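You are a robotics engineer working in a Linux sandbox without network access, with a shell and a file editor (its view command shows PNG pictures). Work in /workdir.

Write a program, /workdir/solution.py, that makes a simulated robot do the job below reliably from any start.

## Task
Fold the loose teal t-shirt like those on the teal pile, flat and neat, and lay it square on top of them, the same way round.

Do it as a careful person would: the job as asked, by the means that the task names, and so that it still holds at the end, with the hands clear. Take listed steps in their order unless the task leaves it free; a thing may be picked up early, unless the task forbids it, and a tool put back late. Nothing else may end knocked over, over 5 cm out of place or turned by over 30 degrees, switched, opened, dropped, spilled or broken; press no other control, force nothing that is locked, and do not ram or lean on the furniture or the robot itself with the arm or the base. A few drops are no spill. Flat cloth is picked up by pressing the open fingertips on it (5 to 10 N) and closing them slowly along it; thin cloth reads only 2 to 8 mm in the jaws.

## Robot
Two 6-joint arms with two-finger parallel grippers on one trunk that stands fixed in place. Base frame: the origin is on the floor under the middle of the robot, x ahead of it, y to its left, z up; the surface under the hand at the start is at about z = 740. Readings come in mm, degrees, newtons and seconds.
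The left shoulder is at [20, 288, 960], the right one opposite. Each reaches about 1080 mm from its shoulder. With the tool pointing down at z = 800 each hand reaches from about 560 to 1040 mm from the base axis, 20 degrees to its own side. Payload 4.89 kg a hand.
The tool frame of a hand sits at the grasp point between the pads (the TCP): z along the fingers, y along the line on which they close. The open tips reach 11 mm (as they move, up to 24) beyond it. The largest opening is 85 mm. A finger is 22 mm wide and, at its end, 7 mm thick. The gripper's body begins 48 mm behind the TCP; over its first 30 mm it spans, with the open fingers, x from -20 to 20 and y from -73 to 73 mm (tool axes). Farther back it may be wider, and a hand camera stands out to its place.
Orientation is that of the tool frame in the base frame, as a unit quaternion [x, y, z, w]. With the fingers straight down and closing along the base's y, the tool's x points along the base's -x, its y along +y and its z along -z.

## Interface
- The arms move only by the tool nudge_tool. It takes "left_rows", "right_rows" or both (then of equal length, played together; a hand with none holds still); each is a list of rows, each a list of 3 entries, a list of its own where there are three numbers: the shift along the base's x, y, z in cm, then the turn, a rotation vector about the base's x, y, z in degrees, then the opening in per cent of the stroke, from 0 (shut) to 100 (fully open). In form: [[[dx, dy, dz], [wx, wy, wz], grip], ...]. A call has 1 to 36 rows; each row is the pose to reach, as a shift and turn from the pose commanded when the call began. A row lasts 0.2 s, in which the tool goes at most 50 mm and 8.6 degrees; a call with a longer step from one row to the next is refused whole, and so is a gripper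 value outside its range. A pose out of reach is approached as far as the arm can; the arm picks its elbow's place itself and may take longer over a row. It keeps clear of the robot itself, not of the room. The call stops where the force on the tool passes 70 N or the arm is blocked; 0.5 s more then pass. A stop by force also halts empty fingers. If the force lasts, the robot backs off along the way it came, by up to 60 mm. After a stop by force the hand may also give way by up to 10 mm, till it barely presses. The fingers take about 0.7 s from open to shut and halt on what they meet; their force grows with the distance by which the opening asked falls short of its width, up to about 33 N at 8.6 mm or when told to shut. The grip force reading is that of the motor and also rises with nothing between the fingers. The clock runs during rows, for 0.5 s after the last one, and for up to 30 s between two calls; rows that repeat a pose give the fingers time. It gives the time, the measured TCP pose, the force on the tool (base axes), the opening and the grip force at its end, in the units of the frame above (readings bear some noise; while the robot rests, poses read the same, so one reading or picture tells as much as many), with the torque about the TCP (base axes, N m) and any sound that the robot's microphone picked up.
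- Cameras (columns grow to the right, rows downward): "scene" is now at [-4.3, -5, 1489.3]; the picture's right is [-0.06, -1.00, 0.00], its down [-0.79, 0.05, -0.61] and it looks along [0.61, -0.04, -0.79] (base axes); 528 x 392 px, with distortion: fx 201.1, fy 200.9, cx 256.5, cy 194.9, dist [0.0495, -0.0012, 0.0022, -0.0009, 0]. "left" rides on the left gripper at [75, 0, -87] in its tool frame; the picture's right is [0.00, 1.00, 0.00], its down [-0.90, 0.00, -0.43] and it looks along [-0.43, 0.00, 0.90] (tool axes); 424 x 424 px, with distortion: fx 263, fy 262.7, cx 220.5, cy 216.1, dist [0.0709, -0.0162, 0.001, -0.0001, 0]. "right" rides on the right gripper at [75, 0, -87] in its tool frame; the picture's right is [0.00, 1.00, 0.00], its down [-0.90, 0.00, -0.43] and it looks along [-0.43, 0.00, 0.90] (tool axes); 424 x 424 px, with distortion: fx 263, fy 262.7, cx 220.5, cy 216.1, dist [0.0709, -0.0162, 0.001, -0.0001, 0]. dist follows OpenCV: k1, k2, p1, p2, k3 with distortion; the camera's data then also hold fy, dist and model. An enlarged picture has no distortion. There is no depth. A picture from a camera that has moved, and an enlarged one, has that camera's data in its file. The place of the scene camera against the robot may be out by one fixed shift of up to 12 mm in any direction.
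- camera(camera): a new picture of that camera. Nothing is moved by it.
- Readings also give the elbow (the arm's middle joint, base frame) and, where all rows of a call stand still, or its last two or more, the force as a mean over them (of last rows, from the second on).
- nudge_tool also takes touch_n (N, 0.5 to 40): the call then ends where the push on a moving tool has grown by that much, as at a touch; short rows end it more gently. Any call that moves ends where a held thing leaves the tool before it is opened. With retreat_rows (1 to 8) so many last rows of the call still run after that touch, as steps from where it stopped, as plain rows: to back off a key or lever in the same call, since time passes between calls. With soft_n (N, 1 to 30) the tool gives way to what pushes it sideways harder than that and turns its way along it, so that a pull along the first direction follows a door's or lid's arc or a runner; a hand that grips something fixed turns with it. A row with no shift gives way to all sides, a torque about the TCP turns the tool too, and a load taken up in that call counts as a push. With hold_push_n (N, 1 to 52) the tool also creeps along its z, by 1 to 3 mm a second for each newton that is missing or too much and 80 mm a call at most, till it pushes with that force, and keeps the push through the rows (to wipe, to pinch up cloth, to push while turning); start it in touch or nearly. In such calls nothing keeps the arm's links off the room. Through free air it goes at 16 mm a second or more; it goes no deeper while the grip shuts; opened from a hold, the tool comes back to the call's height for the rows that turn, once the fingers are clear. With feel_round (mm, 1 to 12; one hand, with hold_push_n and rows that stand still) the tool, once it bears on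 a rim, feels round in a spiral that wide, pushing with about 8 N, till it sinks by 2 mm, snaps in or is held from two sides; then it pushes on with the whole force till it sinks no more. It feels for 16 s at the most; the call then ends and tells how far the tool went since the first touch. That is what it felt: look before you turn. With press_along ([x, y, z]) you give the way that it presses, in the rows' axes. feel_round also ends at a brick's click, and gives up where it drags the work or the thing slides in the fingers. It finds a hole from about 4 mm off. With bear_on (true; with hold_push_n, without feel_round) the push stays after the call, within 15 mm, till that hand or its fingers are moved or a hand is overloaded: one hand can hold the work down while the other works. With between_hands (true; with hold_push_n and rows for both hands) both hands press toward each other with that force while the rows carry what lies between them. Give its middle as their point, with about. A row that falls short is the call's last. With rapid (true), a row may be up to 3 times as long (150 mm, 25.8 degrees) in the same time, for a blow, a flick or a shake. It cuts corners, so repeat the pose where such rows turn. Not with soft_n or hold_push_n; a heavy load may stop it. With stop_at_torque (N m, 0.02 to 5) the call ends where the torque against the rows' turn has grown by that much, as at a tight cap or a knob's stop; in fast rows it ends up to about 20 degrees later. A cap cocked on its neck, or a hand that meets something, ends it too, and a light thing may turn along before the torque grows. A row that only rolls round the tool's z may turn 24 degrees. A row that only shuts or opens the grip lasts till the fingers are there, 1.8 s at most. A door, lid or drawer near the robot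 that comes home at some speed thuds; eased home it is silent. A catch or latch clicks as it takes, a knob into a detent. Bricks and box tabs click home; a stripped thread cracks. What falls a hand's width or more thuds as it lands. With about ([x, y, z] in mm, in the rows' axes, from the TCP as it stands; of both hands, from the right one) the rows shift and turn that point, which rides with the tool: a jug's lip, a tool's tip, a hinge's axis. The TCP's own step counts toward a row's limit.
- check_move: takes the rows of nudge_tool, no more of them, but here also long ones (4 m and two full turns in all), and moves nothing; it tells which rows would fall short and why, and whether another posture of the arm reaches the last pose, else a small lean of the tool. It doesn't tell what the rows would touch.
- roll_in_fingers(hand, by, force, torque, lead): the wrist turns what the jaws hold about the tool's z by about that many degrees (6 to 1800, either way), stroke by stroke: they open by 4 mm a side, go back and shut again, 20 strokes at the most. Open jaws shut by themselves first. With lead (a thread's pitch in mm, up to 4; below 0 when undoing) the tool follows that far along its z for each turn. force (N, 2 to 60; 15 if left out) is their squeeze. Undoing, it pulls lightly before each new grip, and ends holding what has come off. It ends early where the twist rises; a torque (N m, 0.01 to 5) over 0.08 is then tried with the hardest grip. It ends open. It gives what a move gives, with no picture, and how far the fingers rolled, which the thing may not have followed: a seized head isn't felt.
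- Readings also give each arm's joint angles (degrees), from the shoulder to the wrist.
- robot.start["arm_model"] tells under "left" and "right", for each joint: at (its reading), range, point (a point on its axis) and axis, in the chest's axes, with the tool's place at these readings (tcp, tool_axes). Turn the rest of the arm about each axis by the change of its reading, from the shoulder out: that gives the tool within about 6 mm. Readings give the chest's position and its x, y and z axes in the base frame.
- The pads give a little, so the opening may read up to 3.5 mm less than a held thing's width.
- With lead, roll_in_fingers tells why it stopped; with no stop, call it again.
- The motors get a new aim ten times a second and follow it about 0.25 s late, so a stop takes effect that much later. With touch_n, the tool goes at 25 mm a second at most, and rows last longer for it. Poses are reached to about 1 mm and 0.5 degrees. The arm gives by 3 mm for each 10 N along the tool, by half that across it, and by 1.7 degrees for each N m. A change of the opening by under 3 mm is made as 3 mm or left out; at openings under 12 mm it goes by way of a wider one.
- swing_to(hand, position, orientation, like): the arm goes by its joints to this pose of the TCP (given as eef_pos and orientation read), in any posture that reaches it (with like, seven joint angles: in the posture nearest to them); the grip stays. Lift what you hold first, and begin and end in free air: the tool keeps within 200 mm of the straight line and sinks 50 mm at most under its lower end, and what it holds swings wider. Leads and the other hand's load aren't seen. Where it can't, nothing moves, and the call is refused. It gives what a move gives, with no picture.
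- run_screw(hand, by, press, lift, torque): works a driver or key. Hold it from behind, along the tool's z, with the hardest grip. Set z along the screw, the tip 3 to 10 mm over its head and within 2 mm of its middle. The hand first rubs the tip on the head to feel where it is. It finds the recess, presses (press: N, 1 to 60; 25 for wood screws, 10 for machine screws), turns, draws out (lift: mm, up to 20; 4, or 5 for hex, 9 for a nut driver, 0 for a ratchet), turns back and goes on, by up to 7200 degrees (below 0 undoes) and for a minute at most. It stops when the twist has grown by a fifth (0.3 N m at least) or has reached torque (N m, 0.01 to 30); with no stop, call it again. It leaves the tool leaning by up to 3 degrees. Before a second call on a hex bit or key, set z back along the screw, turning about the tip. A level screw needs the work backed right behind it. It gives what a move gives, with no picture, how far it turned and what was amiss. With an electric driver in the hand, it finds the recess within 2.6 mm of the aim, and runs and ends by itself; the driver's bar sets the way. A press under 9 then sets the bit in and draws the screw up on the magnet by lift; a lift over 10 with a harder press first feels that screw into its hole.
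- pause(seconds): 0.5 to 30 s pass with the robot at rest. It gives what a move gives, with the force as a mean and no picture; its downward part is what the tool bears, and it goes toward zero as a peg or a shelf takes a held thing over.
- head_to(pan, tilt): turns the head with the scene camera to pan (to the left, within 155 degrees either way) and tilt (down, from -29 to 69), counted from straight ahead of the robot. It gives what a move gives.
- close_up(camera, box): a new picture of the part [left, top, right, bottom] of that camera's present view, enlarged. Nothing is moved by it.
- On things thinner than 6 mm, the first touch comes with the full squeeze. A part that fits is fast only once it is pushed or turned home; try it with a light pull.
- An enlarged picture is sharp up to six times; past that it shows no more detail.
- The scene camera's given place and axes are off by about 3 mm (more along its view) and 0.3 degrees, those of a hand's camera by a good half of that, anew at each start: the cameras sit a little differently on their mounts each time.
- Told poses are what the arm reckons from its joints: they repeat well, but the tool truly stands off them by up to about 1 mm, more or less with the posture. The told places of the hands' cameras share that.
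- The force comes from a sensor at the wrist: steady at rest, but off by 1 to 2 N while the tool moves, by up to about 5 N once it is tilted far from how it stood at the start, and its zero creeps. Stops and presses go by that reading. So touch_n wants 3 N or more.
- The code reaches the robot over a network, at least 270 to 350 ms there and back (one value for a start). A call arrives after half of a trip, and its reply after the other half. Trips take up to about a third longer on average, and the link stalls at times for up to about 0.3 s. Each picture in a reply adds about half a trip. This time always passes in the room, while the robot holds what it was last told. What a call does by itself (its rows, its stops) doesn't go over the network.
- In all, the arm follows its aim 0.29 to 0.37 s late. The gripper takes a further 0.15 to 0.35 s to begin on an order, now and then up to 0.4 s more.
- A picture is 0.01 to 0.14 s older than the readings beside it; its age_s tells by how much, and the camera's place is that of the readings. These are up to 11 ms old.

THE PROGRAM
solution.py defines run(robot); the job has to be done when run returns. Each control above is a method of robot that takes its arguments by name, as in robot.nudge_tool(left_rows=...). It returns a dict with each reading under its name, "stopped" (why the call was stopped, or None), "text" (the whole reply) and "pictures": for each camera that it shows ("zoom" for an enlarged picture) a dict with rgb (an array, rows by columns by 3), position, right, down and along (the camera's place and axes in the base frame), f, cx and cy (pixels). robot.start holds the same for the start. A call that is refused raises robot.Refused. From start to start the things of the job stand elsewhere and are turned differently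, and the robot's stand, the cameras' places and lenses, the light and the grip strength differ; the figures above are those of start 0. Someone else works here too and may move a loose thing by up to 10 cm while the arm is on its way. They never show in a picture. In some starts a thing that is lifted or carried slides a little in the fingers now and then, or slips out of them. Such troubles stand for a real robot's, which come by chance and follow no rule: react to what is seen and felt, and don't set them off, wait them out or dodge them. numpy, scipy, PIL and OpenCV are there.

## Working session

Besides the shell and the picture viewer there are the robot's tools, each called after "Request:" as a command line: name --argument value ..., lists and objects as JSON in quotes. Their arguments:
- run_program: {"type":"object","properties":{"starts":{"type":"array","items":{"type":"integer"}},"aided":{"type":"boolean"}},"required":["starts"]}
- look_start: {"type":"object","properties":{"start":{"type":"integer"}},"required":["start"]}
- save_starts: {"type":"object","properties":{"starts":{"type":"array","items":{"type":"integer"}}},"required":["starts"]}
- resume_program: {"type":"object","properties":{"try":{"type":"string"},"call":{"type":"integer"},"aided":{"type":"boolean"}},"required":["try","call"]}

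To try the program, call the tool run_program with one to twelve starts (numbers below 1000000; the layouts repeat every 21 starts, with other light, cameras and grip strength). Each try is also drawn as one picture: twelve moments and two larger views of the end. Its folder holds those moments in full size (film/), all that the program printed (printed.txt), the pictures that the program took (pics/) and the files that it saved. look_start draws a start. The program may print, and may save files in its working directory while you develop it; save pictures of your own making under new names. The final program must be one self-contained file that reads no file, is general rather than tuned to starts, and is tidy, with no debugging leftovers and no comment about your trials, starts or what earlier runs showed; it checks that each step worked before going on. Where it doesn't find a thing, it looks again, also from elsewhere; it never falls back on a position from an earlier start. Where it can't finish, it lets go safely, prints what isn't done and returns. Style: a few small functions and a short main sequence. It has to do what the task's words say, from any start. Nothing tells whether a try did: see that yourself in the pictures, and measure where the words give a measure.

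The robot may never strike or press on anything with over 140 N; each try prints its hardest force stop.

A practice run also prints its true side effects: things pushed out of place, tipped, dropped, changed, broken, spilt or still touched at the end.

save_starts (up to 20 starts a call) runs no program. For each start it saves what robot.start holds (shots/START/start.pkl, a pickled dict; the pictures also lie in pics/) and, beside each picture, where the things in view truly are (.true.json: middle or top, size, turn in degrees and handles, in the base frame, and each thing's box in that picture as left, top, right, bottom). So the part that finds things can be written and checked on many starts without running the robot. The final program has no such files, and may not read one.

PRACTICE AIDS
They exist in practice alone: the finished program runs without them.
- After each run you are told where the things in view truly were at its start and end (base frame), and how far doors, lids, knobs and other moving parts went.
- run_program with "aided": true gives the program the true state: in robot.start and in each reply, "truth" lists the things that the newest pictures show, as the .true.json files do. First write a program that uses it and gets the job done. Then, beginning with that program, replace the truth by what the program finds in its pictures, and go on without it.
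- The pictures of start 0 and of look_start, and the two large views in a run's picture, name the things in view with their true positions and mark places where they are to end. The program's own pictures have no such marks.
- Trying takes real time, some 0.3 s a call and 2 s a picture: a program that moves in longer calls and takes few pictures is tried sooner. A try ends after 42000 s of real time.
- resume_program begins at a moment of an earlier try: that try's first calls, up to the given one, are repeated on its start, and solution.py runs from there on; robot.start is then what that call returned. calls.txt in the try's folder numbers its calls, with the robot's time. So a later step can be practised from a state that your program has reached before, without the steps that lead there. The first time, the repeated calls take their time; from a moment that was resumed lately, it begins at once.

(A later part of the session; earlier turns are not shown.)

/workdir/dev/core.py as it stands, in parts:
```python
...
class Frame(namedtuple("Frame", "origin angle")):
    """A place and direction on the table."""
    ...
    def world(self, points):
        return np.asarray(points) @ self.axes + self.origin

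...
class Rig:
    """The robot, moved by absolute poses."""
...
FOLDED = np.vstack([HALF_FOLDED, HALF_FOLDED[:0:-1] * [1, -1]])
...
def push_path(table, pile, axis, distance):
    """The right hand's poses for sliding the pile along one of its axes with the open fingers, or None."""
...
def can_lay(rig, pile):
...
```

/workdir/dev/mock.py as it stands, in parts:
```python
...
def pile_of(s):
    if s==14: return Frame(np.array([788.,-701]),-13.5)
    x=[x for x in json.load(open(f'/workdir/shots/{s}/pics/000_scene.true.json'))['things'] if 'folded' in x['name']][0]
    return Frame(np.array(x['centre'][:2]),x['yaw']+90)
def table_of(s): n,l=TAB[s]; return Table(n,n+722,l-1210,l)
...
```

```bash
cd /workdir; sed -n 520,1040p dev/core.py
```

```text
def look(rig, targets, z=1200, first=()):
    """Pictures from the given hands, each brought over its target."""
    rig.move(*first, {hand: viewpoint(hand, target, z) for hand, target in targets.items()})
    return [rig.picture(hand) for hand in targets]


def pinch_pose(rig, hand, xy, yaw, opening, surface=TABLE_Z + 3, slack=30, other_pose=None, lean=(0, 0)):
    """A pose with both fingertips on a place, closing across the yaw and leaning as nearly as wished."""
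    tilts, turns, flips = (v.ravel() for v in np.meshgrid(range(-48, 49, 6), range(-slack, slack + 1, 10), (0, 180)))
    yaws = wrap(yaw + turns + flips)
    ways, reach = unit(yaws).T, tip_reach(opening)
    cosines, sines = unit(tilts)
    poses = np.c_[xy - ways * (reach * sines)[:, None], surface + reach * cosines + 11 * abs(sines),
                  ways * tilts[:, None], yaws, np.full(len(yaws), opening)]
    poses = poses[np.argsort(abs(tilts - ways @ lean) + 0.6 * abs(turns) + 0.05 * abs(yaws))]
    good = allowed(hand, poses, rig.table) & allowed(hand, poses + [0, 0, 70, 0, 0, 0, 0], rig.table)
    if other_pose is not None:
        good &= arm_gap(hand, poses, other_pose) > 25
    if not good.any():
        raise Trouble(f"the {hand} hand cannot pinch at {np.round(xy)}")
    return poses[good.argmax()]


def raised(poses, by, opening=None):
    return {hand: np.r_[p[:2], p[2] + by, p[3:6], p[6] if opening is None else opening] for hand, p in poses.items()}


def pinch(rig, poses, above=60, press=7):
    """Press the open fingertips on the cloth and close them; tell whether all the hands caught some."""
    rig.move(raised(poses, above), raised(poses, 14), raised(poses, 1))
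    if rig.shut(list(poses), press):
        return True
    rig.holding -= set(poses)
    rig.move(raised(poses, 4), raised(poses, 60))
    return False


def let_go(rig, hands, opening=28):
    """Open the hands; gives the leg that takes them back and up."""
    rig.holding -= set(hands)
    rig.move({hand: rig.shifted(hand, opening=opening) for hand in hands})
    return {hand: rig.shifted(hand, rotation(rig.poses[hand]).apply([0, 0, -50]) + [0, 0, 25]) for hand in hands}


# ---------------------------------------------------------------- opening the shirt out

def free_middle(table, pile):
    """The y nearest to the robot's middle about which the shirt's length finds room beside the pile."""
    return max(pile.world(FOLDED)[:, 1].max() + 14 + LENGTH / 2, min(0, table.left - LENGTH / 2))


def front_line(table):
    """The x up to which the shirt is laid toward the robot."""
    return max(table.near + 22, 340)


def survey(rig):
    """Look the table over with both hands; gives the pictures and the pile's frame."""
    table = rig.table
    for shift in (0, -110, 110):
        x = (table.near + table.far) / 2 + shift
        sights = look(rig, {"left": (x, table.left - 380), "right": (x, table.right + 340 + shift / 2)}, 1230)
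        pile = find_pile(Plan(sights, table, PILE_Z))
        if pile:
            return sights, pile
    raise Trouble("the pile is not in sight")


def take_tip(rig, hand, sights, pile):
    """Pinch the part of the loose shirt that sticks out most."""
    plan = Plan(sights, rig.table, TABLE_Z + 15, agree=True).leave_out(pile.world(FOLDED), 20)
    tip = find_tip(plan)
    aside = {OTHER[hand]: pose((430, 400 * SIDE[OTHER[hand]]), 1150, opening=STROKE)}
    for attempt in range(4):
        rig.move({**aside, hand: viewpoint(hand, tip + [30, 0], 1000)})
        plan = Plan([rig.picture(hand)], rig.table, TABLE_Z + 8).leave_out(pile.world(FOLDED), 20)
        expected, tip = tip, find_tip(plan)
        trace("tip", expected, tip, plan=plan, marks=[expected, tip])
        if np.linalg.norm(tip - expected) < 90:
            place, inward = corner_near(plan, tip, 5 + 6 * attempt)
            if pinch(rig, {hand: pinch_pose(rig, hand, place, inward, 50)}, above=130):
                return
    raise Trouble("the loose shirt could not be picked up")


def hanging_pose(rig, hand):
    """As high as the hand gets over a part of the table that both hands reach."""
    xy = np.array([np.clip(rig.table.near + 200, 600, 680), min(0, rig.table.left - 150)])
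    out = xy - shoulder(hand)[:2]
    z = 1060 + np.sqrt(790 ** 2 - (np.sqrt(out @ out - 131 ** 2) - 242) ** 2)
    heading = bearing(out) + 10 * SIDE[hand]
    return pose(xy, z, 90 * unit(heading), heading)


def take_lowest(rig, holder):
    """Let the shirt hang from one hand and take its lowest corner with the other."""
    hand, top = OTHER[holder], hanging_pose(rig, holder)
    side = SIDE[hand]
    heading = bearing(top[:2] - shoulder(hand)[:2]) - 12 * side

    def facing(point, distance, around=0):
        turned = heading - side * around / 2
        return pose(point[:2] - distance * unit(heading - side * around), point[2], 75 * unit(turned), turned, STROKE)

    corner = top[:3] + [*20 * unit(top[5]), -760]
    lift = {holder: rig.shifted(holder, (0, 0, max(0, 1000 - rig.poses[holder][2])))}
    for attempt in range(4):
        rig.move(*([] if attempt else [lift]), {holder: top, hand: facing(corner, 230, 42)}, rest=8)
        sights = [rig.picture("scene"), rig.picture(hand)]
        corner = find_lowest(sights, top)
        rig.move({hand: facing(corner, 130)})
        rough, corner = corner, find_lowest(sights + [rig.picture(hand)], top)
        trace("lowest", rough, corner, truth=True)
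        rig.move({hand: facing(corner, 80)}, {hand: facing(corner, -2 - 12 * (attempt % 2))}, speed=160)
        if rig.shut([hand]):
            trace("took", shoot=[hand], rig=rig, truth=True)
            return
        rig.move({hand: facing(corner, 0)}, {hand: facing(corner, 150)})
        top[5] += 35 * SIDE[holder]
    raise Trouble("the lowest corner of the shirt could not be taken")


def spread_poses(x, middle, span, z, tilt=30):
    return {hand: pose((x, middle + side * span / 2), z, tilt * unit(-50 * side), -50 * side) for hand, side in SIDE.items()}


def hem_hand_of(rig):
    """The hand at the hem, if the shirt hangs open between a hem corner and the opposite cuff."""
    cloth = upright_view(rig.picture("scene"), "cloth", rig.poses) > 0
    labels, count = ndimage.label(cloth)
    if not count:
        return None
    cloth = labels == np.bincount(labels.ravel())[1:].argmax() + 1
    depths = 5 * (cloth * np.arange(len(cloth))[:, None]).max(0)
    near_left, near_right = depths[14:30].mean(), depths[-30:-14].mean()
    trace("diagonal", depths[::8], cloth.sum() / 4, near_left, near_right, truth=True)
    if depths.max() < 380 or abs(near_left - near_right) < 70:
        return None
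    return "left" if near_left < near_right else "right"


def hands_apart(rig):
    return np.linalg.norm((rig.poses["left"] - rig.poses["right"])[:3])


def stretch_out(rig, middle):
    """Bring both hands level over the far part of the table and draw the cloth between them taut."""
    span = hands_apart(rig) + 10
    rig.move(spread_poses(front_line(rig.table) + 490, min(middle / 2, rig.table.left - span / 2), span, 1330))
    rig.move({hand: rig.shifted(hand, (0, 45 * side, 0)) for hand, side in SIDE.items()}, speed=25, touch_n=3.5)


def hand_over(rig, holder):
    """Leave the shirt hanging from the other hand."""
    span, top = hands_apart(rig), hanging_pose(rig, OTHER[holder])
    level = spread_poses(top[0], top[1], 0.8 * span, 1370, 60)
    under = level[holder].copy()
    under[:3] = top[:3] + np.array([0, 0.42 * SIDE[holder], -0.72]) * span
    rig.move(level, {OTHER[holder]: top, holder: under})
    let_go(rig, [holder], STROKE)


def hold_diagonally(rig, holder, middle):
    """Pass the shirt from hand to hand till they hold a hem corner and the opposite cuff; gives the hand at the hem."""
    for attempt in range(3):
        if attempt:
            hand_over(rig, holder)
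            holder = OTHER[holder]
        take_lowest(rig, holder)
        trace("span", hands_apart(rig))
        if hands_apart(rig) > 630:
            stretch_out(rig, middle)
            hem_hand = hem_hand_of(rig)
            if hem_hand:
                return hem_hand
    raise Trouble("the shirt did not open out")


def take_shoulder(rig, hem_hand, pile):
    """Lay the hanging sleeve on the table and move the hand at the cuff over to its shoulder; gives the places held."""
    hand, side = OTHER[hem_hand], SIDE[hem_hand]
    x, y = rig.poses[hem_hand][:2]
    laid = spread_poses(front_line(rig.table) + 10, (y + rig.poses[hand][1]) / 2, hands_apart(rig) - 30, 845, 0)
    rig.move(raised(rig.poses, -85), laid)
    cuff = np.array([x - 30, y - 200 * side])
    first = [let_go(rig, [hand], STROKE)]
    for attempt in range(3):
        sights = look(rig, {hand: cuff - [90, 170 * side]}, 1100, first)
        plan = Plan(sights, rig.table, TABLE_Z + 4).leave_out(pile.world(FOLDED), 15)
        edge = plan.edge()
        edge = edge[edge[:, 0] > cuff[0] - 230]
        if len(edge) < 100:
            break
        cuff, first = edge[(edge @ unit(33 * side)).argmax()], []
        frame = Frame(Frame(cuff, 133 * side).world(-CUFF * [1, -side]), 133 * side)
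        frame = plan.fit(OUTLINE, frame, edge=edge)
        place = frame.world((SHOULDER_HOLD + [4 * attempt, 0]) * [1, -side])
        trace("cuff", cuff - [x, y], frame, plan=plan, marks=[cuff, place], outline=frame.world(OUTLINE), truth=True)
        if pinch(rig, {hand: pinch_pose(rig, hand, place, frame.angle, 40, slack=50, other_pose=rig.poses[hem_hand])}):
            return {hand: SHOULDER_HOLD, hem_hand: CORNER_HOLD}
    raise Trouble("the shoulder could not be taken")


# ---------------------------------------------------------------- folding

def lay_out(rig, holds, middle):
    """Lift the shirt by a shoulder and the hem and lay it toward the robot, the held side folded on top; gives its frame."""
    hem_hand = max(holds, key=lambda hand: holds[hand][0])
    side, front, drop = SIDE[hem_hand], front_line(rig.table), CUFF[1] + FOLD
    yaws = {hand: 90 * np.sign(rig.poses[hand][5] or 1) for hand in SIDE}

    def hands_at(out, height, lean=0, flap=(0, 1)):
        return {hand: pose((front + out + flap[0] * (across - FOLD), middle + side * (along - LENGTH / 2) + 7 * SIDE[hand]),
                           TABLE_Z + height + flap[1] * (across - FOLD), (lean, 0), yaws[hand])
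                for hand, (along, across) in holds.items()}

    rig.move({hand: rig.shifted(hand, (0, -8 * SIDE[hand], 1020 - rig.poses[hand][2])) for hand in SIDE},
             hands_at(330, drop + 55), hands_at(min(drop + 40, min(1020, rig.table.far - 50) - front), drop + 50), rest=3)
    trace("hanging", hands_apart(rig), shoot=["scene"], rig=rig, truth=True)
    rig.move(raised(rig.poses, -25), hands_at(20, 45, 25), hands_at(0, 34, 25, (0.85, 0)), speed=200)
    frame = Frame(np.array([front + FOLD, middle - side * LENGTH / 2]), 90 * side)
    trace("laid", frame, rig=rig, truth=True)
    return frame


def look_at_shirt(rig, frame, pile, first, farther=0):
    ends = sorted((frame.world([along, 0]) + [farther, 0] for along in (140, LENGTH - 140)), key=lambda p: -p[1])
    sights = look(rig, dict(zip(SIDE, ends)), first=first)
    return Plan(sights, rig.table, TABLE_Z + 5).leave_out(pile.world(FOLDED), 12)


def pinch_places(rig, places, yaw, opening, surface=TABLE_Z + 2, slack=30, leans=None):
    """Pinch a place with each hand; the hand that has to stretch more chooses its pose first."""
    poses = {}
    for hand in sorted(places, key=lambda h: -np.linalg.norm(places[h] - shoulder(h)[:2])):
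        poses[hand] = pinch_pose(rig, hand, places[hand], yaw, opening, surface, slack, poses.get(OTHER[hand]),
                                 leans[hand] if leans else (0, 0))
    if not pinch(rig, poses) and not pinch(rig, poses, press=10):
        raise Trouble("a pinch caught no cloth")


def ends_of_line(plan, frame, across):
    """Where the cloth begins and ends along a line of a frame."""
    along, aside = frame.local(plan.places(plan.cloth)).T
    along = along[abs(aside - across) < 6]
    if not len(along):
        raise Trouble("the shirt does not lie as expected")
    return np.array([along.min(), along.max()])


def sides_at(plan, frame, along):
    """Where the cloth begins and ends across a frame."""
    return ends_of_line(plan, Frame(frame.origin, frame.angle + 90), -along)


def by_side(frame, points):
    """Two points of the shirt's frame, each given to the hand on its side."""
    return dict(zip(SIDE, sorted(np.array(points), key=lambda p: -frame.world(p)[1])))


def take_fold_line(rig, plan, frame, sign):
    """Pinch both ends of one side's fold line; gives the places held."""
    start, end = ends_of_line(plan, frame, sign * FOLD)
    points = by_side(frame, [(start + 15, sign * FOLD), (end - 14, sign * FOLD)])
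    pinch_places(rig, {hand: frame.world(p) for hand, p in points.items()}, frame.angle, 40)
    return {hand: p * [1, sign] for hand, p in points.items()}


def turn_over(rig, line, short, height):
    """Carry the pinched cloth over a fold line, whose frame points to the hands, and let it go."""
    middles, ends = {}, {}
    landings = {hand: line.world(line.local(grip_point(start)[:2]) * [-1, 1] + [short, 0]) for hand, start in rig.poses.items()}
    for hand in sorted(SIDE, key=lambda h: -np.linalg.norm(landings[h] - shoulder(h)[:2])):
        start = rig.poses[hand]
        wanted = pose(landings[hand], TABLE_Z + height, 30 * unit(line.angle), start[5])
        ends[hand] = rig.fitted(hand, wanted, ends.get(OTHER[hand]), GRIP_DEPTH)
        middles[hand] = (start + ends[hand]) / 2 + [0, 0, 0.55 * line.local(start[:2])[0], 0, 0, 0, 0]
    rig.move(raised(rig.poses, 12), middles, raised(ends, 15), ends, speed=170)
    trace("flap", shoot=["scene"], rig=rig, truth=True)
    return let_go(rig, SIDE)


def lay_face_down(rig, holds, middle, pile):
    """Lay the shirt out, turning it over till it lies flat on its face; gives what is seen and its frame."""
    for _ in range(4):
        frame = lay_out(rig, holds, middle)
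        far = np.sign(frame.axes[1, 0])
        plan = look_at_shirt(rig, frame, pile, [let_go(rig, SIDE)], 40)
        outline = np.c_[OUTLINE[:, 0], far * np.maximum(OUTLINE[:, 1], -FOLD)]
        edge = plan.edge()
        frame = plan.fit(outline, frame, edge=edge[far * frame.local(edge)[:, 1] > -90])
        shown = (plan.spots("orange") & plan.cloth).sum() * CELL ** 2 / 100
        misfit = plan.misfit(frame.world(outline), 20)
        trace("one side", frame, shown, misfit, plan=plan, outline=frame.world(outline), truth=True)
        if shown < 3 and misfit.sum() < 40:
            return plan, frame
        if misfit.sum() > 100:
            break
        holds = take_fold_line(rig, plan, frame, far)
    raise Trouble("the shirt would not lie flat")


def fold_far_side(rig, plan, frame):
    """Fold the far side in, parallel to the near edge."""
    far = np.sign(frame.axes[1, 0])
    edge = frame.local(plan.edge()) * [1, far]
    cuff, corner = edge[(edge @ unit(92)).argmax()], edge[(edge @ unit(45)).argmax()]
    points = by_side(frame, np.array([cuff + [0, -24], corner + [-14, -16]]) * [1, far])
    alongs = np.linspace(100, LENGTH - 60, 8)
    slope, near = np.polyfit(alongs - CROSS_FOLD, [(far * sides_at(plan, frame, along)).min() for along in alongs], 1)
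    across, slant = np.clip(near + 2 * FOLD + 2, FOLD - 14, FOLD + 14), np.clip(np.degrees(slope), -2.5, 2.5)
    trace("near edge", near, np.degrees(slope))
    pinch_places(rig, {hand: frame.world(p) for hand, p in points.items()}, frame.angle, 40, slack=90)
    return turn_over(rig, Frame(frame.world([CROSS_FOLD, far * across]), frame.angle + far * (90 + slant)), 24, 25)


def look_at_strip(rig, frame, pile, first):
    plan = look_at_shirt(rig, frame, pile, first)
    outline = np.clip(OUTLINE, [0, -FOLD - 2], [LENGTH, FOLD + 2])
    frame = plan.fit(outline, frame)
    misfit = plan.misfit(frame.world(outline), 15)
    trace("both sides", frame, misfit, np.array([sides_at(plan, frame, a) for a in range(80, 700, 100)]).T,
          plan=plan, outline=frame.world(outline), truth=True)
    if misfit.sum() > 40:
        raise Trouble("the sides did not fold in neatly")
    return plan, frame


def fold_in_half(rig, plan, frame):
    """Carry the strip's right end over to the left; gives the fold's frame, which points to the open end."""
    line = Frame(frame.world([CROSS_FOLD, 0]), frame.angle + 180 * ((frame.axes[0, 1] > 0) != HEM_OVER))
    end = np.mean([ends_of_line(plan, line, across)[1] for across in (-110, 110)]) - 20
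    corners = line.world([[end, across] for across in sides_at(plan, line, end - 30) + [END_INSET, -END_INSET]])
    places = min((dict(zip(SIDE, order)) for order in (corners, corners[::-1])),
                 key=lambda places: max(np.linalg.norm(p - way * line.axes[0] - shoulder(hand)[:2])
                                        for hand, p in places.items() for way in (0, 2 * end)))
    pinch_places(rig, places, line.angle + 90, 50, TABLE_Z + 4, slack=90)
    return Frame(line.origin, line.angle + 180), turn_over(rig, line, 45, 32)


# ---------------------------------------------------------------- stacking

def parked(hand):
    return {hand: pose((450, 400 * SIDE[hand]), 1150, opening=STROKE)}


def look_at_pile(rig, near, first=(), z=PILE_Z):
    for shift in ([-20, 0], [-80, 50], [40, 50]):
        sights = look(rig, {"right": near + shift}, first=first)
        pile, first = find_pile(Plan(sights, rig.table, z), near), ()
        if pile:
            return pile
    raise Trouble("the pile is not in sight")


def push_path(table, pile, axis, distance):
    """The right hand's poses for sliding the pile along one of its axes with the open fingers, or None."""
    way = pile.angle + 90 * axis + 180 * (distance < 0)
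    face, travel = pile.origin - unit(way) * PILE_SIZE[axis] / 2, abs(distance)
    for tilt in range(8, -41, -4):
        size = 11 * abs(unit(tilt)).sum()
        for yaw in sorted((wrap(way), wrap(way + 180)), key=abs):
            path = np.array([pose(face + unit(way) * (along - size), TABLE_Z + size + height, tilt * unit(way), yaw, STROKE)
                             for along, height in ((-34, 120), (-34, 50), (-34, 5), (travel, 5), (travel - 30, 5), (travel - 30, 120))])
            if allowed("right", path, table).all():
                return [{"right": p} for p in path]
    return None


def slide_pile(rig, pile, goal, axes, z=PILE_Z):
    """Slide the pile to a goal, along one of its axes at a time; gives where it is then."""
    for axis in axes + axes:
        pile = Frame(pile.origin, goal.angle)
        distance = pile.local(goal.origin)[axis]
        path = abs(distance) > 20 and push_path(rig.table, pile, axis, distance)
        if path:
            trace("push", axis, distance)
            rig.move({**path[0], **parked("left")}, path[1])
            rig.move(path[2], speed=25, touch_n=12)
            if rig.poses["right"][2] > path[2]["right"][2] + 12:
                pile = look_at_pile(rig, pile.origin, path[:1], z)
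                continue
            rig.move(path[3], speed=110)
            pile = look_at_pile(rig, pile.origin + distance * pile.axes[axis], path[4:], z)
    if np.linalg.norm(pile.origin - goal.origin) > 35:
        raise Trouble("the pile could not be slid into place")


def fold_holds(rig, frame, span, z, tilts=None, twists=None):
    """Poses that hold the fold with its middle at a frame's origin and the print facing along the frame."""
    poses = {}
    for hand, side in SIDE.items():
        xy = frame.world([0, side * span / 2])
        heading = bearing(xy - shoulder(hand)[:2]) + 12 * side
        yaw = np.clip(frame.angle + (twists[hand] if twists else -90), heading - 155, heading + 155)
        tilt = tilts[hand] if tilts else -side * INWARD
        poses[hand] = rig.fitted(hand, pose(xy, z, tilt * frame.axes[1], yaw), poses.get(OTHER[hand]), GRIP_DEPTH)
    return poses


def laying_frames(pile):
    """Where the fold is held as the collar touches the pile, and where it is let go."""
    return [Frame(pile.world([along, 0]), pile.angle) for along in (190, -147)]


def can_lay(rig, pile):
    try:
        for frame, z in zip(laying_frames(pile), (CARRY_Z, RELEASE_Z)):
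            fold_holds(rig, frame, 2 * (FOLD - INSET), z)
    except Trouble:
        return False
    return True


def working_place(rig, pile, fold):
    """The nearest place at which both hands reach the whole pile and from which it can be slid back."""
    shifts = [(a, b) for a in (0, *range(30, 271, 15)) for b in (0, *range(30, 421, 15))]
    for nearer, left in sorted(shifts, key=lambda shift: sum(shift) + 70 * np.count_nonzero(shift)):
        corner, goal = (Frame(pile.world([along, left]), pile.angle) for along in (0, -nearer))
        outline = goal.world(FOLDED)
        pushes = [(pile, 1, left), (corner, 0, -nearer), (goal, 0, nearer), (corner, 1, -left)]
        if (outline[:, 0].min() > rig.table.near - 30 and (not left or fold.local(outline)[:, 0].max() < -45)
                and can_lay(rig, Frame(goal.origin + [15, -20], goal.angle))
                and all(push_path(rig.table, *push) for push in pushes if push[2])):
            return goal
    raise Trouble("the pile is out of both hands' reach")


def lift_by_fold(rig, places, facing, pile, surface):
    """Pinch the fold at two places, leaning the tools as they will lean over the pile, and let the shirt hang."""
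    top = fold_holds(rig, laying_frames(pile)[0], 2 * (FOLD - INSET), CARRY_Z)
    leans = {hand: unit(facing + 90) * np.clip(top[hand][3:5] @ pile.axes[1] + side * INWARD, -36 * (side > 0), 36 * (side < 0))
             for hand, side in SIDE.items()}
    places = sorted(places, key=lambda place: -place @ unit(facing + 90))
    pinch_places(rig, dict(zip(SIDE, places)), facing + 90, FOLD_OPENING, surface, 20, leans)


def take_packet(rig, fold, facing, pile):
    """Look at the folded shirt and the pile afresh and pinch the fold; gives the pile's frame."""
    sights = look(rig, {"left": fold.world([100, 0])}, 1150, [parked("right")])
    plan = Plan(sights, rig.table, TABLE_Z + 10).leave_out(pile.world(FOLDED), 12)
    outline = box(0, FOLDED_LENGTH - 20, 2 * FOLD + 6)
    fold = plan.fit(outline, fold)
    places = [fold.world([ends_of_line(plan, fold, across)[0] + 16, across]) for across in sides_at(plan, fold, 50) + [INSET, -INSET]]
    trace("packet", fold, plan.misfit(fold.world(outline), 20), np.array([ends_of_line(plan, fold, a) for a in (-110, -77, 0, 77, 110)]).T,
          np.array([sides_at(plan, fold, a) for a in (30, 150, 270)]).T, plan=plan, marks=places, outline=fold.world(outline), truth=True)
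    lift_by_fold(rig, places, facing, pile, TABLE_Z + 6)


def lay_on_pile(rig, facing, pile):
    """Lift the shirt by its pinched fold, bring it over the pile's collar end and lay it down toward the robot."""
    points = np.array([grip_point(rig.poses[hand])[:2] for hand in SIDE])
    start, span = Frame(points.mean(0), facing), np.linalg.norm(points[0] - points[1]) + 3
    twists = {hand: rig.poses[hand][5] - facing for hand in SIDE}
    level = {hand: rig.poses[hand][3:5] @ start.axes[1] for hand in SIDE}
    inward = {hand: level[hand] - side * INWARD for hand, side in SIDE.items()}
    top, end = laying_frames(pile)
    way = [Frame(start.origin + (top.origin - start.origin) * t, facing + (top.angle - facing) * t) for t in np.linspace(0, 1, 6)]
    rig.move(raised(rig.poses, 30), fold_holds(rig, start, span, CARRY_Z, inward, twists), speed=200)
    trace("lifted", shoot=["scene"], rig=rig, truth=True)
    rig.move(*[fold_holds(rig, frame, span, CARRY_Z, inward, twists) for frame in way[1:]], speed=180, rest=5)
    trace("over", shoot=["scene"], rig=rig, truth=True)
    halfway = Frame((top.origin + end.origin) / 2, pile.angle)
    rig.move(raised(rig.poses, -20), fold_holds(rig, halfway, span, (CARRY_Z + RELEASE_Z) / 2 - 5, inward, twists),
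             fold_holds(rig, end, span, RELEASE_Z, level, twists), speed=160)
    trace("down", shoot=["scene"], rig=rig, truth=True)
    return let_go(rig, SIDE)


def look_at_stack(rig, pile, first):
    """How the shirt lies on the pile: the frame that its print gives, and the area (cm2) that sticks out."""
    sights = look(rig, {"right": pile.origin - [20, 0]}, first=[*first, parked("left")])
    plan = Plan(sights, rig.table, PILE_Z + 16)
    prints = find_prints(plan)
    outline = pile.world(box(-183, 177, PILE_SIZE[1]))
    outside = plan.misfit(outline, 12)[0]
    trace("stacked", [(pile.local(p.origin), wrap(p.angle - pile.angle)) for p in prints], outside,
          plan=plan, outline=outline, truth=True, shoot=["scene"], rig=rig)
    return (prints[0] if prints else None), outside


CARRY_Z, RELEASE_Z = PILE_Z + FOLDED_LENGTH + 5, PILE_Z + 24
INSET, INWARD, FOLD_OPENING, END_INSET, HEM_OVER, AGAIN = 45, 0, 55, 24, False, None


def fold_shirt(rig, hand, sights, pile):
    """Open the loose shirt out and fold it on the table; gives its fold's frame and the bearing from collar to hem."""
    middle = free_middle(rig.table, pile)
    rig.note(rig.robot.head_to(pan=float(bearing([700, middle / 2])), tilt=38))
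    take_tip(rig, hand, sights, pile)
    hem_hand = hold_diagonally(rig, hand, middle)
    holds = take_shoulder(rig, hem_hand, pile)
    plan, frame = lay_face_down(rig, holds, middle, pile)
    plan, frame = look_at_strip(rig, frame, pile, [fold_far_side(rig, plan, frame)])
    fold, clear = fold_in_half(rig, plan, frame)
    rig.move(clear, {**parked("left"), "right": viewpoint("right", pile.origin - [20, 0])})
    return fold, wrap(frame.angle)


def run(robot):
    global INSET, INWARD
    rig = Rig(robot)
    rig.table = find_table(Sight(robot.start["pictures"]["scene"], rig.poses))
    sights, home = survey(rig)
    fold, facing = fold_shirt(rig, "left", sights, home)
    pile = home = look_at_pile(rig, home.origin)
    goal = working_place(rig, home, fold)
    trace("goal", home, home.local(goal.origin))
    if np.linalg.norm(goal.origin - home.origin) > 1:
        slide_pile(rig, home, goal, (1, 0))
        pile = look_at_pile(rig, goal.origin)
    take_packet(rig, fold, facing, pile)
    shirt, outside = look_at_stack(rig, pile, [lay_on_pile(rig, facing, pile)])
    if AGAIN and shirt:
        INSET, INWARD = AGAIN
        lift_by_fold(rig, [pile.world([-183 + 16, pile.local(shirt.world([-170, 0]))[1] + s * (FOLD + 4 - INSET)]) for s in (1, -1)], pile.angle, pile, PILE_Z + 8)
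        shirt, outside = look_at_stack(rig, pile, [lay_on_pile(rig, pile.angle, pile)])
    if np.linalg.norm(goal.origin - home.origin) > 1:
        slide_pile(rig, pile, home, (0, 1), PILE_Z + 12)
        look_at_stack(rig, home, [])
```

```bash
cd /workdir/dev; cat mock.py m.sh devrun.py edit.py pick.py mont.py topv.py
```

```text
"""kinematic mock with crude synthetic pictures; the scene is chosen by the calling function"""
import inspect as insp, sys, os, pickle, json, numpy as np, cv2
import core, devrun
from core import *
TAB={0:(185,450),1:(380,270),2:(280,565),3:(290,520),4:(232,462),5:(236,472),6:(195,515),7:(228,420),8:(470,475),9:(485,360),10:(335,305),11:(183,382),12:(232,412),13:(425,522),14:(432,225),15:(230,530),16:(432,503),17:(280,160),18:(230,612),19:(280,573)}
def pile_of(s):
    if s==14: return Frame(np.array([788.,-701]),-13.5)
    x=[x for x in json.load(open(f'/workdir/shots/{s}/pics/000_scene.true.json'))['things'] if 'folded' in x['name']][0]
    return Frame(np.array(x['centre'][:2]),x['yaw']+90)
def table_of(s): n,l=TAB[s]; return Table(n,n+722,l-1210,l)
class Mock:
    class Refused(Exception): pass
    def __init__(m,s,face):
        m.start=pickle.load(open(f'/workdir/shots/{s}/start.pkl','rb')); m.r={k:v for k,v in m.start.items() if k!='pictures'}
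        m.pile=pile_of(s); m.face=face; m.hem=('left','right')[face]; m.r['stopped']=None; m.gap=(999,''); m.table=table_of(s); m.bad=set(); m.r['text']='clock'
        t=json.load(open(f'/workdir/shots/{s}/pics/000_scene.true.json'))['things'][0]; m.centre=np.array(t['centre'][:2]); m.h1=np.array(t['own_corners'][0][:2])
        m.heap=np.array(json.load(open(f'/workdir/shots/{s}/pics/000_scene.true.json'))['things'][0]['corners'])[:,:2]
    def head_to(m,**k): m.r['clock']+=2; return dict(m.r)
    def pause(m,seconds): m.r['clock']+=seconds+.8; return dict(m.r)
    def nudge_tool(m,**k):
        for h in SIDE:
            rows=k.get(h+'_rows')
            if not rows: continue
            assert len(rows)<=36
            P=np.array([[0,0,0]]+[r[0] for r in rows])*10; R=Rotation.from_rotvec([[0,0,0]]+[r[1] for r in rows],degrees=True)
            f=3 if k.get('rapid') else 1
            assert np.linalg.norm(np.diff(P,axis=0),axis=1).max()<=50*f and np.degrees((R[1:]*R[:-1].inv()).magnitude()).max()<=8.6*f,'row too long'
            if k.get('touch_n')==3.5: P*=.5
            m.r[h+'_eef_pos']=list(m.r[h+'_eef_pos']+P[-1]); m.r[h+'_orientation']=list((R[-1]*Rotation.from_quat(m.r[h+'_orientation'])).as_quat())
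            m.r[h+'_gripper_width']=round(max(2.2,rows[-1][2]*.85),1); n=len(rows)
        m.r['clock']+=n*.2+.9
        st={f.function:f.frame.f_locals for f in insp.stack(0)}; who=[f for f in st if f not in('nudge_tool','call','play','move','look','pinch','pinch_places','shut','let_go')][0]
        B={h:np.array([r.get(h,st['play']['self'].poses[h]) for r in st['play']['batch']]) for h in SIDE}
        g=least_gap(*arm_shape('left',B['left'])[1:],*arm_shape('right',B['right'])[1:]).min(); m.gap=min(m.gap,(round(g),who))
        for h in SIDE:
            if h+'_rows' in k and not allowed(h,B[h],m.table._replace(far=m.table.far+5,right=m.table.right-5)).all(): m.bad.add(h[0]+':'+who)
        if who=='slide_pile' and st['move']['speed']==110:
            L=st['slide_pile']; m.pile=Frame(m.pile.origin+L['distance']*m.pile.axes[L['axis']],m.pile.angle); print('push',L['axis'],round(L['distance']),end=' ')
        return dict(m.r)
    def camera(m,camera):
        m.r['clock']+=.7
        p=dict(m.start['pictures'][camera])
        if camera!='scene':
            R=Rotation.from_quat(m.r[camera+'_orientation']); p['position']=m.r[camera+'_eef_pos']+R.apply([75,0,-87])
            p['right'],p['down'],p['along']=R.apply([[0,1,0],[-.902,0,-.432],[-.432,0,.902]])
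        else:
            a=np.radians(36); p['right'],p['down'],p['along']=np.array([[0,-1,0],[-np.sin(a),0,-np.cos(a)],[np.cos(a),0,-np.sin(a)]])
        im=np.zeros_like(p['rgb']); im[:]=(120,88,60)
        def poly(P,z=None,c=(35,75,80)):
            P=np.array(P,float)
            if z is not None: P=np.c_[P,np.full(len(P),z)]
            P=np.vstack([np.linspace(a,b,30) for a,b in zip(P,np.roll(P,-1,0))]); P=P[(P-p['position'])@p['along']>30]
            if len(P)>2: cv2.fillPoly(im,[np.int32(np.stack(project(p,P),-1))],c)
        def packet(fr,z):
            poly(fr.world(FOLDED),z); poly(fr.world(box(-85,30,185)),z,(220,215,190)); poly(fr.world(box(-50,20,150)),z,(200,100,40))
        packet(m.pile,PILE_Z)
        st={f.function:f.frame.f_locals for f in insp.stack()}
        pos={h:np.array(m.r[h+'_eef_pos']) for h in SIDE}
        if 'take_lowest' in st:
            t=pos[st['take_lowest']['holder']]
            for a in range(0,180,20):
                u=np.r_[unit(a),0]*70; poly([t,t+u-[0,0,600],t-[0,0,700],t-u-[0,0,600]])
        elif 'hem_hand_of' in st:
            a,b=pos[m.hem],pos[OTHER[m.hem]]
            poly([a+(b-a)*f-[0,0,d] for f,d in [(0,0),(.33,320),(.28,350),(.33,490),(.75,390),(.9,280),(1,0)]])
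        elif 'take_shoulder' in st:
            L=st['take_shoulder']; sd=L['side']; c=np.array([L['x']-15,L['y']-190*sd]); f=Frame(Frame(c,138*sd).world(-CUFF*[1,-sd]),138*sd); poly(f.world(OUTLINE),744)
        elif 'look_at_strip' in st:
            poly(st['look_at_shirt']['frame'].world(np.clip(OUTLINE,[0,-140],[999,140])),745)
        elif 'look_at_shirt' in st:
            f=st['look_at_shirt']['frame']; far=np.sign(f.axes[1,0])
            poly(f.world(np.c_[OUTLINE[:,0],far*np.maximum(OUTLINE[:,1],-140)]),745)
            if m.face: poly(f.world(box(150,220,150)),745,(200,100,40))
            m.face^=camera=='right'
        elif 'take_packet' in st: poly(st['take_packet']['fold'].world(box(0,345,280)),750)
        elif 'look_at_pile' in st or 'look_at_stack' in st: pass
        else:
            poly(m.centre+np.array([unit(a)*105 for a in range(0,360,20)]),748); u=m.h1-m.centre; poly([m.h1,m.centre+u[::-1]*[.4,-.4],m.centre-u[::-1]*[.4,-.4]],748)
        p['rgb']=im
        return {'pictures':{camera:p}}
    def extra(m,st,poly,packet): return False
if __name__=='__main__':
    for k in ('INSET','INWARD','HEM_OVER','AGAIN'):
        if k in os.environ: setattr(core,k,eval(os.environ[k]))
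    for s in (map(int,sys.argv[1:]) if sys.argv[1:] else range(20)):
        for face in eval(os.environ.get('FACES','[0]')):
            out=f'/tmp/mock/{s}_{face}'; os.makedirs(out,exist_ok=True); m=Mock(s,face)
            spy=devrun.hook(m,out,quiet=True); print(s,face,end=' '); devrun.guarded(spy,core.run); print(round(spy.clock),m.gap,*m.bad)
(python mock.py 0 1 2 3 4 5 6 7 8 9 > /tmp/m1.txt 2>&1 &  python mock.py 10 11 12 13 14 15 16 17 18 19 > /tmp/m2.txt 2>&1; wait); cat /tmp/m1.txt /tmp/m2.txt | tr -d '\n' | sed 's/| \([0-9]* l 0\)/\n\1/g'; echo
"""dev hooks around core"""
import os, time, pickle, traceback, numpy as np, cv2
import core
np.set_printoptions(precision=1, suppress=True, linewidth=200, legacy='1.25')
class Spy:
    def __init__(s,robot):
        s._r=robot; s.start=robot.start; s.Refused=robot.Refused; s.n=0; s.truth=robot.start.get('truth'); s.clock=robot.start.get('clock',0); s.t0=time.time()
    def __getattr__(s,name):
        f=getattr(s._r,name)
        def call(**k):
            r=f(**k); s.n+=1
            if 'truth' in r: s.truth=r['truth']
            s.clock=r.get('clock',s.clock)
            return r
        return call
def draw(plan,marks=(),outline=None):
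    im=sum(cv2.remap(np.float32(s.picture['rgb']),*core.project(s.picture,plan.points),1)*(w==plan.weights.max(0))[...,None] for s,w in zip(plan.sights,plan.weights))
    im=np.uint8(np.clip(im*1.25,0,255)); im[~plan.cloth&~plan.bare]//=2
    im=cv2.resize(im,None,fx=2,fy=2); px=lambda p:np.int32(np.round((np.asarray(p)-plan.corner)[...,::-1]/core.CELL*2+.5))
    for p in px(plan.edge())[::2]: im[p[1],p[0]]=(0,255,0)
    if outline is not None: cv2.polylines(im,[px(outline)],True,(255,0,0),1)
    for m,c in zip(marks,[(255,255,0),(255,0,255),(255,255,255),(0,255,255)]*3): cv2.circle(im,tuple(px(m)),3,c,-1)
    return im[::-1,::-1,::-1]
def fmt(x):
    if isinstance(x,core.Frame): return f'Frame({np.round(x.origin)},{x.angle:.1f})'
    if isinstance(x,(float,np.floating)): return f'{x:.2f}'
    return str(x)
def hook(robot,out='.',quiet=False):
    spy=Spy(robot); log=open(f'{out}/log.txt','w'); 
    def say(*a): print(f'[{spy.n} {spy.clock:.0f}s {time.time()-spy.t0:.0f}]',*a,file=log,flush=True)
    def trace(*what,rig=None,reply=None,plan=None,marks=(),outline=None,truth=False,shoot=(),keep=None):
        if reply is not None:
            extra=[l for l in reply['text'].split('\n') if not l.startswith(('clock','left_','right_','chest','head','left joints','right joints'))]
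            say('  .',*[f"{h[0]}{np.round(rig.poses[h][:6]).astype(int).tolist()} w{rig.width(h)} F{reply[h+'_force']}" for h in core.SIDE],*(['!!']+extra if extra else [])); return
        for c in shoot: rig.picture(c)
        say(*map(fmt,what))
        if plan is not None: cv2.imwrite(f"{out}/v{spy.n:03d}_{what[0].replace(' ','_')}.png",draw(plan,marks,outline))
        if truth and spy.truth:
            for t in spy.truth:
                if 'loose' in t['name']: say('    T',{k:(np.array(v).astype(int).tolist() if isinstance(v,list) else v) for k,v in t.items() if k not in('name','box')})
        if keep: pickle.dump(keep,open(f'{out}/{what[0]}.pkl','wb'))
    core.trace=trace
    if not hasattr(core.Rig,'_pic'): core.Rig._pic=core.Rig.picture
    def picture(self,camera):
        s=core.Rig._pic(self,camera)
        if not quiet: pickle.dump((s.picture,dict(self.poses),self.table,spy.truth),open(f'{out}/s{spy.n:03d}_{camera}.pkl','wb'))
        return s
    core.Rig.picture=picture
    spy.say=say
    return spy
def start_no():
    import re
    return int(re.findall(r'start(\d+)',os.getcwd())[-1])
def guarded(spy,f):
    try: f(spy); spy.say('END ok')
    except Exception as e:
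        spy.say('END',traceback.format_exc()); print('FAILED',repr(e))
import re
class Src:
    def __init__(s,p='/workdir/dev/core.py'): s.p=p; s.s=open(p).read()
    def func(s,name,new):
        m=re.search(r'^def %s\(.*?(?=^(def |class |# ---|[A-Z_]+ = )|\Z)'%name,s.s,re.S|re.M)
        s.s=s.s[:m.start()]+(new.strip('\n')+'\n\n\n' if new.strip() else '')+s.s[m.end():]
    def method(s,name,new):
        m=re.search(r'^    def %s\(.*?\n(?=\n    def |\n    @|\n\n\S)'%name,s.s,re.S|re.M)
        s.s=s.s[:m.start()]+new.strip('\n')+'\n'+s.s[m.end():]
    def sub(s,a,b,n=1):
        assert s.s.count(a)==n,(s.s.count(a),a); s.s=s.s.replace(a,b)
    def save(s): open(s.p,'w').write(s.s.rstrip('\n')+'\n')
"""pick.py run label camera offset [nth] -> picture files taken at (call of the label + offset)"""
import sys,glob,re
run,label,cam=sys.argv[1:4]; nth=[int(x) for x in sys.argv[4:]]
for d in sorted(glob.glob(f'/workdir/runs/{run}*'),key=lambda d:(d[:17],int(re.findall(r'start(\d+)',d)[0]))):
    ns=[int(m.group(1)) for m in (re.match(r'\[(\d+) \S+ \S+\] '+label,l) for l in open(d+'/log.txt')) if m]
    for i,n in enumerate(ns):
        if nth and i not in nth and i-len(ns) not in nth: continue
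        fs=[f for f in sorted(glob.glob(f'{d}/s*_{cam}.pkl')) if int(f.split('/')[-1][1:4])<=n]
        if fs: print(fs[-1])
import sys,glob
from PIL import Image, ImageDraw
# usage: mont.py out cols width files...
out,cols,w=sys.argv[1],int(sys.argv[2]),int(sys.argv[3]); fs=sys.argv[4:]
import pickle,os,numpy as np
sys.path.insert(0,'/workdir/dev')
def load(f):
    im=Image.fromarray(pickle.load(open(f,'rb'))[0]['rgb']) if f.endswith('pkl') else Image.open(f).convert('RGB')
    im=im.point(lambda v:int(255*(v/255)**0.7))
    if os.environ.get('CROP'):
        c=[float(x) for x in os.environ['CROP'].split(',')]; im=im.crop((c[0]*im.width,c[1]*im.height,c[2]*im.width,c[3]*im.height))
    return im
ims=[load(f) for f in fs]
h=max(int(w*min(i.height/i.width,0.85)) for i in ims) if len({i.size for i in ims})>1 else int(w*ims[0].height/ims[0].width)
W=Image.new('RGB',(cols*w,h*((len(fs)+cols-1)//cols)))
for k,(f,i) in enumerate(zip(fs,ims)):
    sc=min(w/i.width,h/i.height); i=i.resize((int(i.width*sc),int(i.height*sc)),Image.LANCZOS)
    p=f.split('/'); run=[x for x in p if '_start' in x]
    ImageDraw.Draw(i).text((3,3),(run[0]+' ' if run else '')+p[-1][:-4],fill=(255,0,0))
    W.paste(i,((k%cols)*w,(k//cols)*h))
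W.save(out)
"""topv.py out z cx cy half res cols files(pkl, '+' joins)... : metric top views with a 50mm grid"""
import sys,pickle,numpy as np,cv2,core,geo
def view(fs,z,cx,cy,hx,hy,res):
    xs,ys=np.arange(cx+hx,cx-hx,-res),np.arange(cy+hy,cy-hy,-res); P=core.grid(xs,ys,z); best=np.full(P.shape[:2],1e12); im=np.zeros(P.shape,np.uint8)
    for f in fs:
        p,poses,tab,truth=pickle.load(open(f,'rb')); u,v=core.project(p,P); h,w=p['rgb'].shape[:2]
        d=((P-p['position'])**2).sum(-1); d[(u<0)|(v<0)|(u>w-1)|(v>h-1)]=2e12
        m=d<best; im[m]=cv2.remap(p['rgb'],u,v,cv2.INTER_CUBIC)[m]; best=np.minimum(best,d)
    im=np.uint8(255*(im/255)**.7)
    px=lambda x,y:(int(round((cy+hy-y)/res)),int(round((cx+hx-x)/res)))
    for x in range(0,1400,50):
        for y in range(-1100,800,50): cv2.circle(im,px(x,y),1,(255,255,255),-1)
        if x%100==0: cv2.putText(im,str(x),(2,px(x,0)[1]+4),0,.4,(255,255,0))
    for y in range(-1100,800,100): cv2.putText(im,str(y),(px(0,y)[0]-12,10),0,.4,(255,255,0))
    for t in truth or []:
        if 'loose' in t['name']:
            for c in t['own_corners']+[t['neck']]: cv2.circle(im,px(*c[:2]),3,(255,0,255),-1)
    cv2.putText(im,'/'.join(fs[0].split('/')[-2:])[:-4],(30,im.shape[0]-5),0,.45,(255,0,0))
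    return im
if __name__=='__main__':
    out=sys.argv[1]; z,cx,cy,hx,hy,res,cols=map(float,sys.argv[2:9]); cols=int(cols); ims=[]
    for f in sys.argv[9:]:
        fs=f.split('+'); c=(cx,cy)
        if cx==0: c=[t for t in pickle.load(open(fs[-1],'rb'))[3] if 'loose' in t['name']][0]['centre'][:2]
        ims.append(view(fs,z,*c,hx,hy,res))
    ims+=[ims[0]*0]*(-len(ims)%cols)
    geo.save(out,np.vstack([np.hstack(ims[i:i+cols]) for i in range(0,len(ims),cols)]))
```

```bash
cd /workdir/dev; cat > m.sh <<'E'
(python mock.py 0 1 2 3 4 5 6 7 8 9 > /tmp/m1.txt 2>&1 &  python mock.py 10 11 12 13 14 15 16 17 18 19 > /tmp/m2.txt 2>&1; wait); cat /tmp/m1.txt /tmp/m2.txt
E
cat > /tmp/q.py <<'E'
import sys; sys.path.insert(0,'/workdir/dev')
from mock import *
for s in range(20):
    p=pile_of(s); t=table_of(s); print(s,t,p.origin.round(),round(p.angle))
class R:
    fitted=Rig.fitted
s=8; r=R(); r.table=table_of(s); p=pile_of(s)
for nearer in range(0,271,30):
    print(nearer,end=': ')
    for left in range(0,300,30):
        corner, goal = (Frame(p.world([along, left]), p.angle) for along in (0, -nearer))
        pushes = [(p, 1, left), (corner, 0, -nearer), (goal, 0, nearer), (corner, 1, -left)]
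        print(int(goal.world(FOLDED)[:,0].min()>r.table.near-30),int(can_lay(r,goal)),int(can_lay(r,Frame(goal.origin+[15,-20],goal.angle))),''.join(str(int(bool(push_path(r.table,*q)))) if q[2] else '-' for q in pushes),sep='',end=' ')
    print()
E
python /tmp/q.py
```

```text
0 Table(near=185, far=907, right=-760, left=450) [ 542. -496.] 18
1 Table(near=380, far=1102, right=-940, left=270) [ 649. -605.] -9
2 Table(near=280, far=1002, right=-645, left=565) [ 541. -251.] -4
3 Table(near=290, far=1012, right=-690, left=520) [ 609. -361.] 19
4 Table(near=232, far=954, right=-748, left=462) [ 515. -434.] 22
5 Table(near=236, far=958, right=-738, left=472) [ 581. -515.] -5
6 Table(near=195, far=917, right=-695, left=515) [ 424. -448.] 7
7 Table(near=228, far=950, right=-790, left=420) [ 520. -423.] -10
8 Table(near=470, far=1192, right=-735, left=475) [ 749. -502.] 15
9 Table(near=485, far=1207, right=-850, left=360) [ 811. -473.] -5
10 Table(near=335, far=1057, right=-905, left=305) [ 658. -656.] 8
11 Table(near=183, far=905, right=-828, left=382) [ 561. -574.] 11
12 Table(near=232, far=954, right=-798, left=412) [ 535. -456.] 2
13 Table(near=425, far=1147, right=-688, left=522) [ 706. -382.] 10
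14 Table(near=432, far=1154, right=-985, left=225) [ 788. -701.] -14
15 Table(near=230, far=952, right=-680, left=530) [ 600. -364.] -12
16 Table(near=432, far=1154, right=-707, left=503) [ 706. -456.] 14
17 Table(near=280, far=1002, right=-1050, left=160) [ 531. -759.] 12
18 Table(near=230, far=952, right=-598, left=612) [ 489. -365.] 6
19 Table(near=280, far=1002, right=-637, left=573) [ 545. -379.] -3
0: 100---- 1001--1 1001--1 1001--1 1101--1 1111--1 1111--1 1111--1 1111--1 1111--1 
30: 100-11- 1001111 1001111 1101111 1111111 1111111 1111111 1111111 1111111 1111111 
60: 100-11- 1001111 1001111 1111111 1111111 1111111 0111111 0111111 0111111 0111111 
90: 100-11- 1001111 0101111 0111111 0111111 0111111 0111111 0111111 0111111 0111111 
120: 000-11- 0101111 0111111 0111111 0111111 0111111 0111111 0111111 0111111 0111111 
150: 000-11- 0101111 0111111 0111111 0111111 0111111 0111111 0111111 0111111 0111111 
180: 010-11- 0111111 0111111 0111111 0111111 0111111 0111111 0111111 0111111 0111111 
210: 010-11- 0111111 0111111 0111111 0111111 0111111 0111111 0111111 0111111 0111111 
240: 010-11- 0111111 0111111 0111111 0111111 0111111 0111111 0111111 0111101 0111101 
270: 011-11- 0111111 0111111 0111111 0111111 0111101 0111101 0111101 0111101 0111101 
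```

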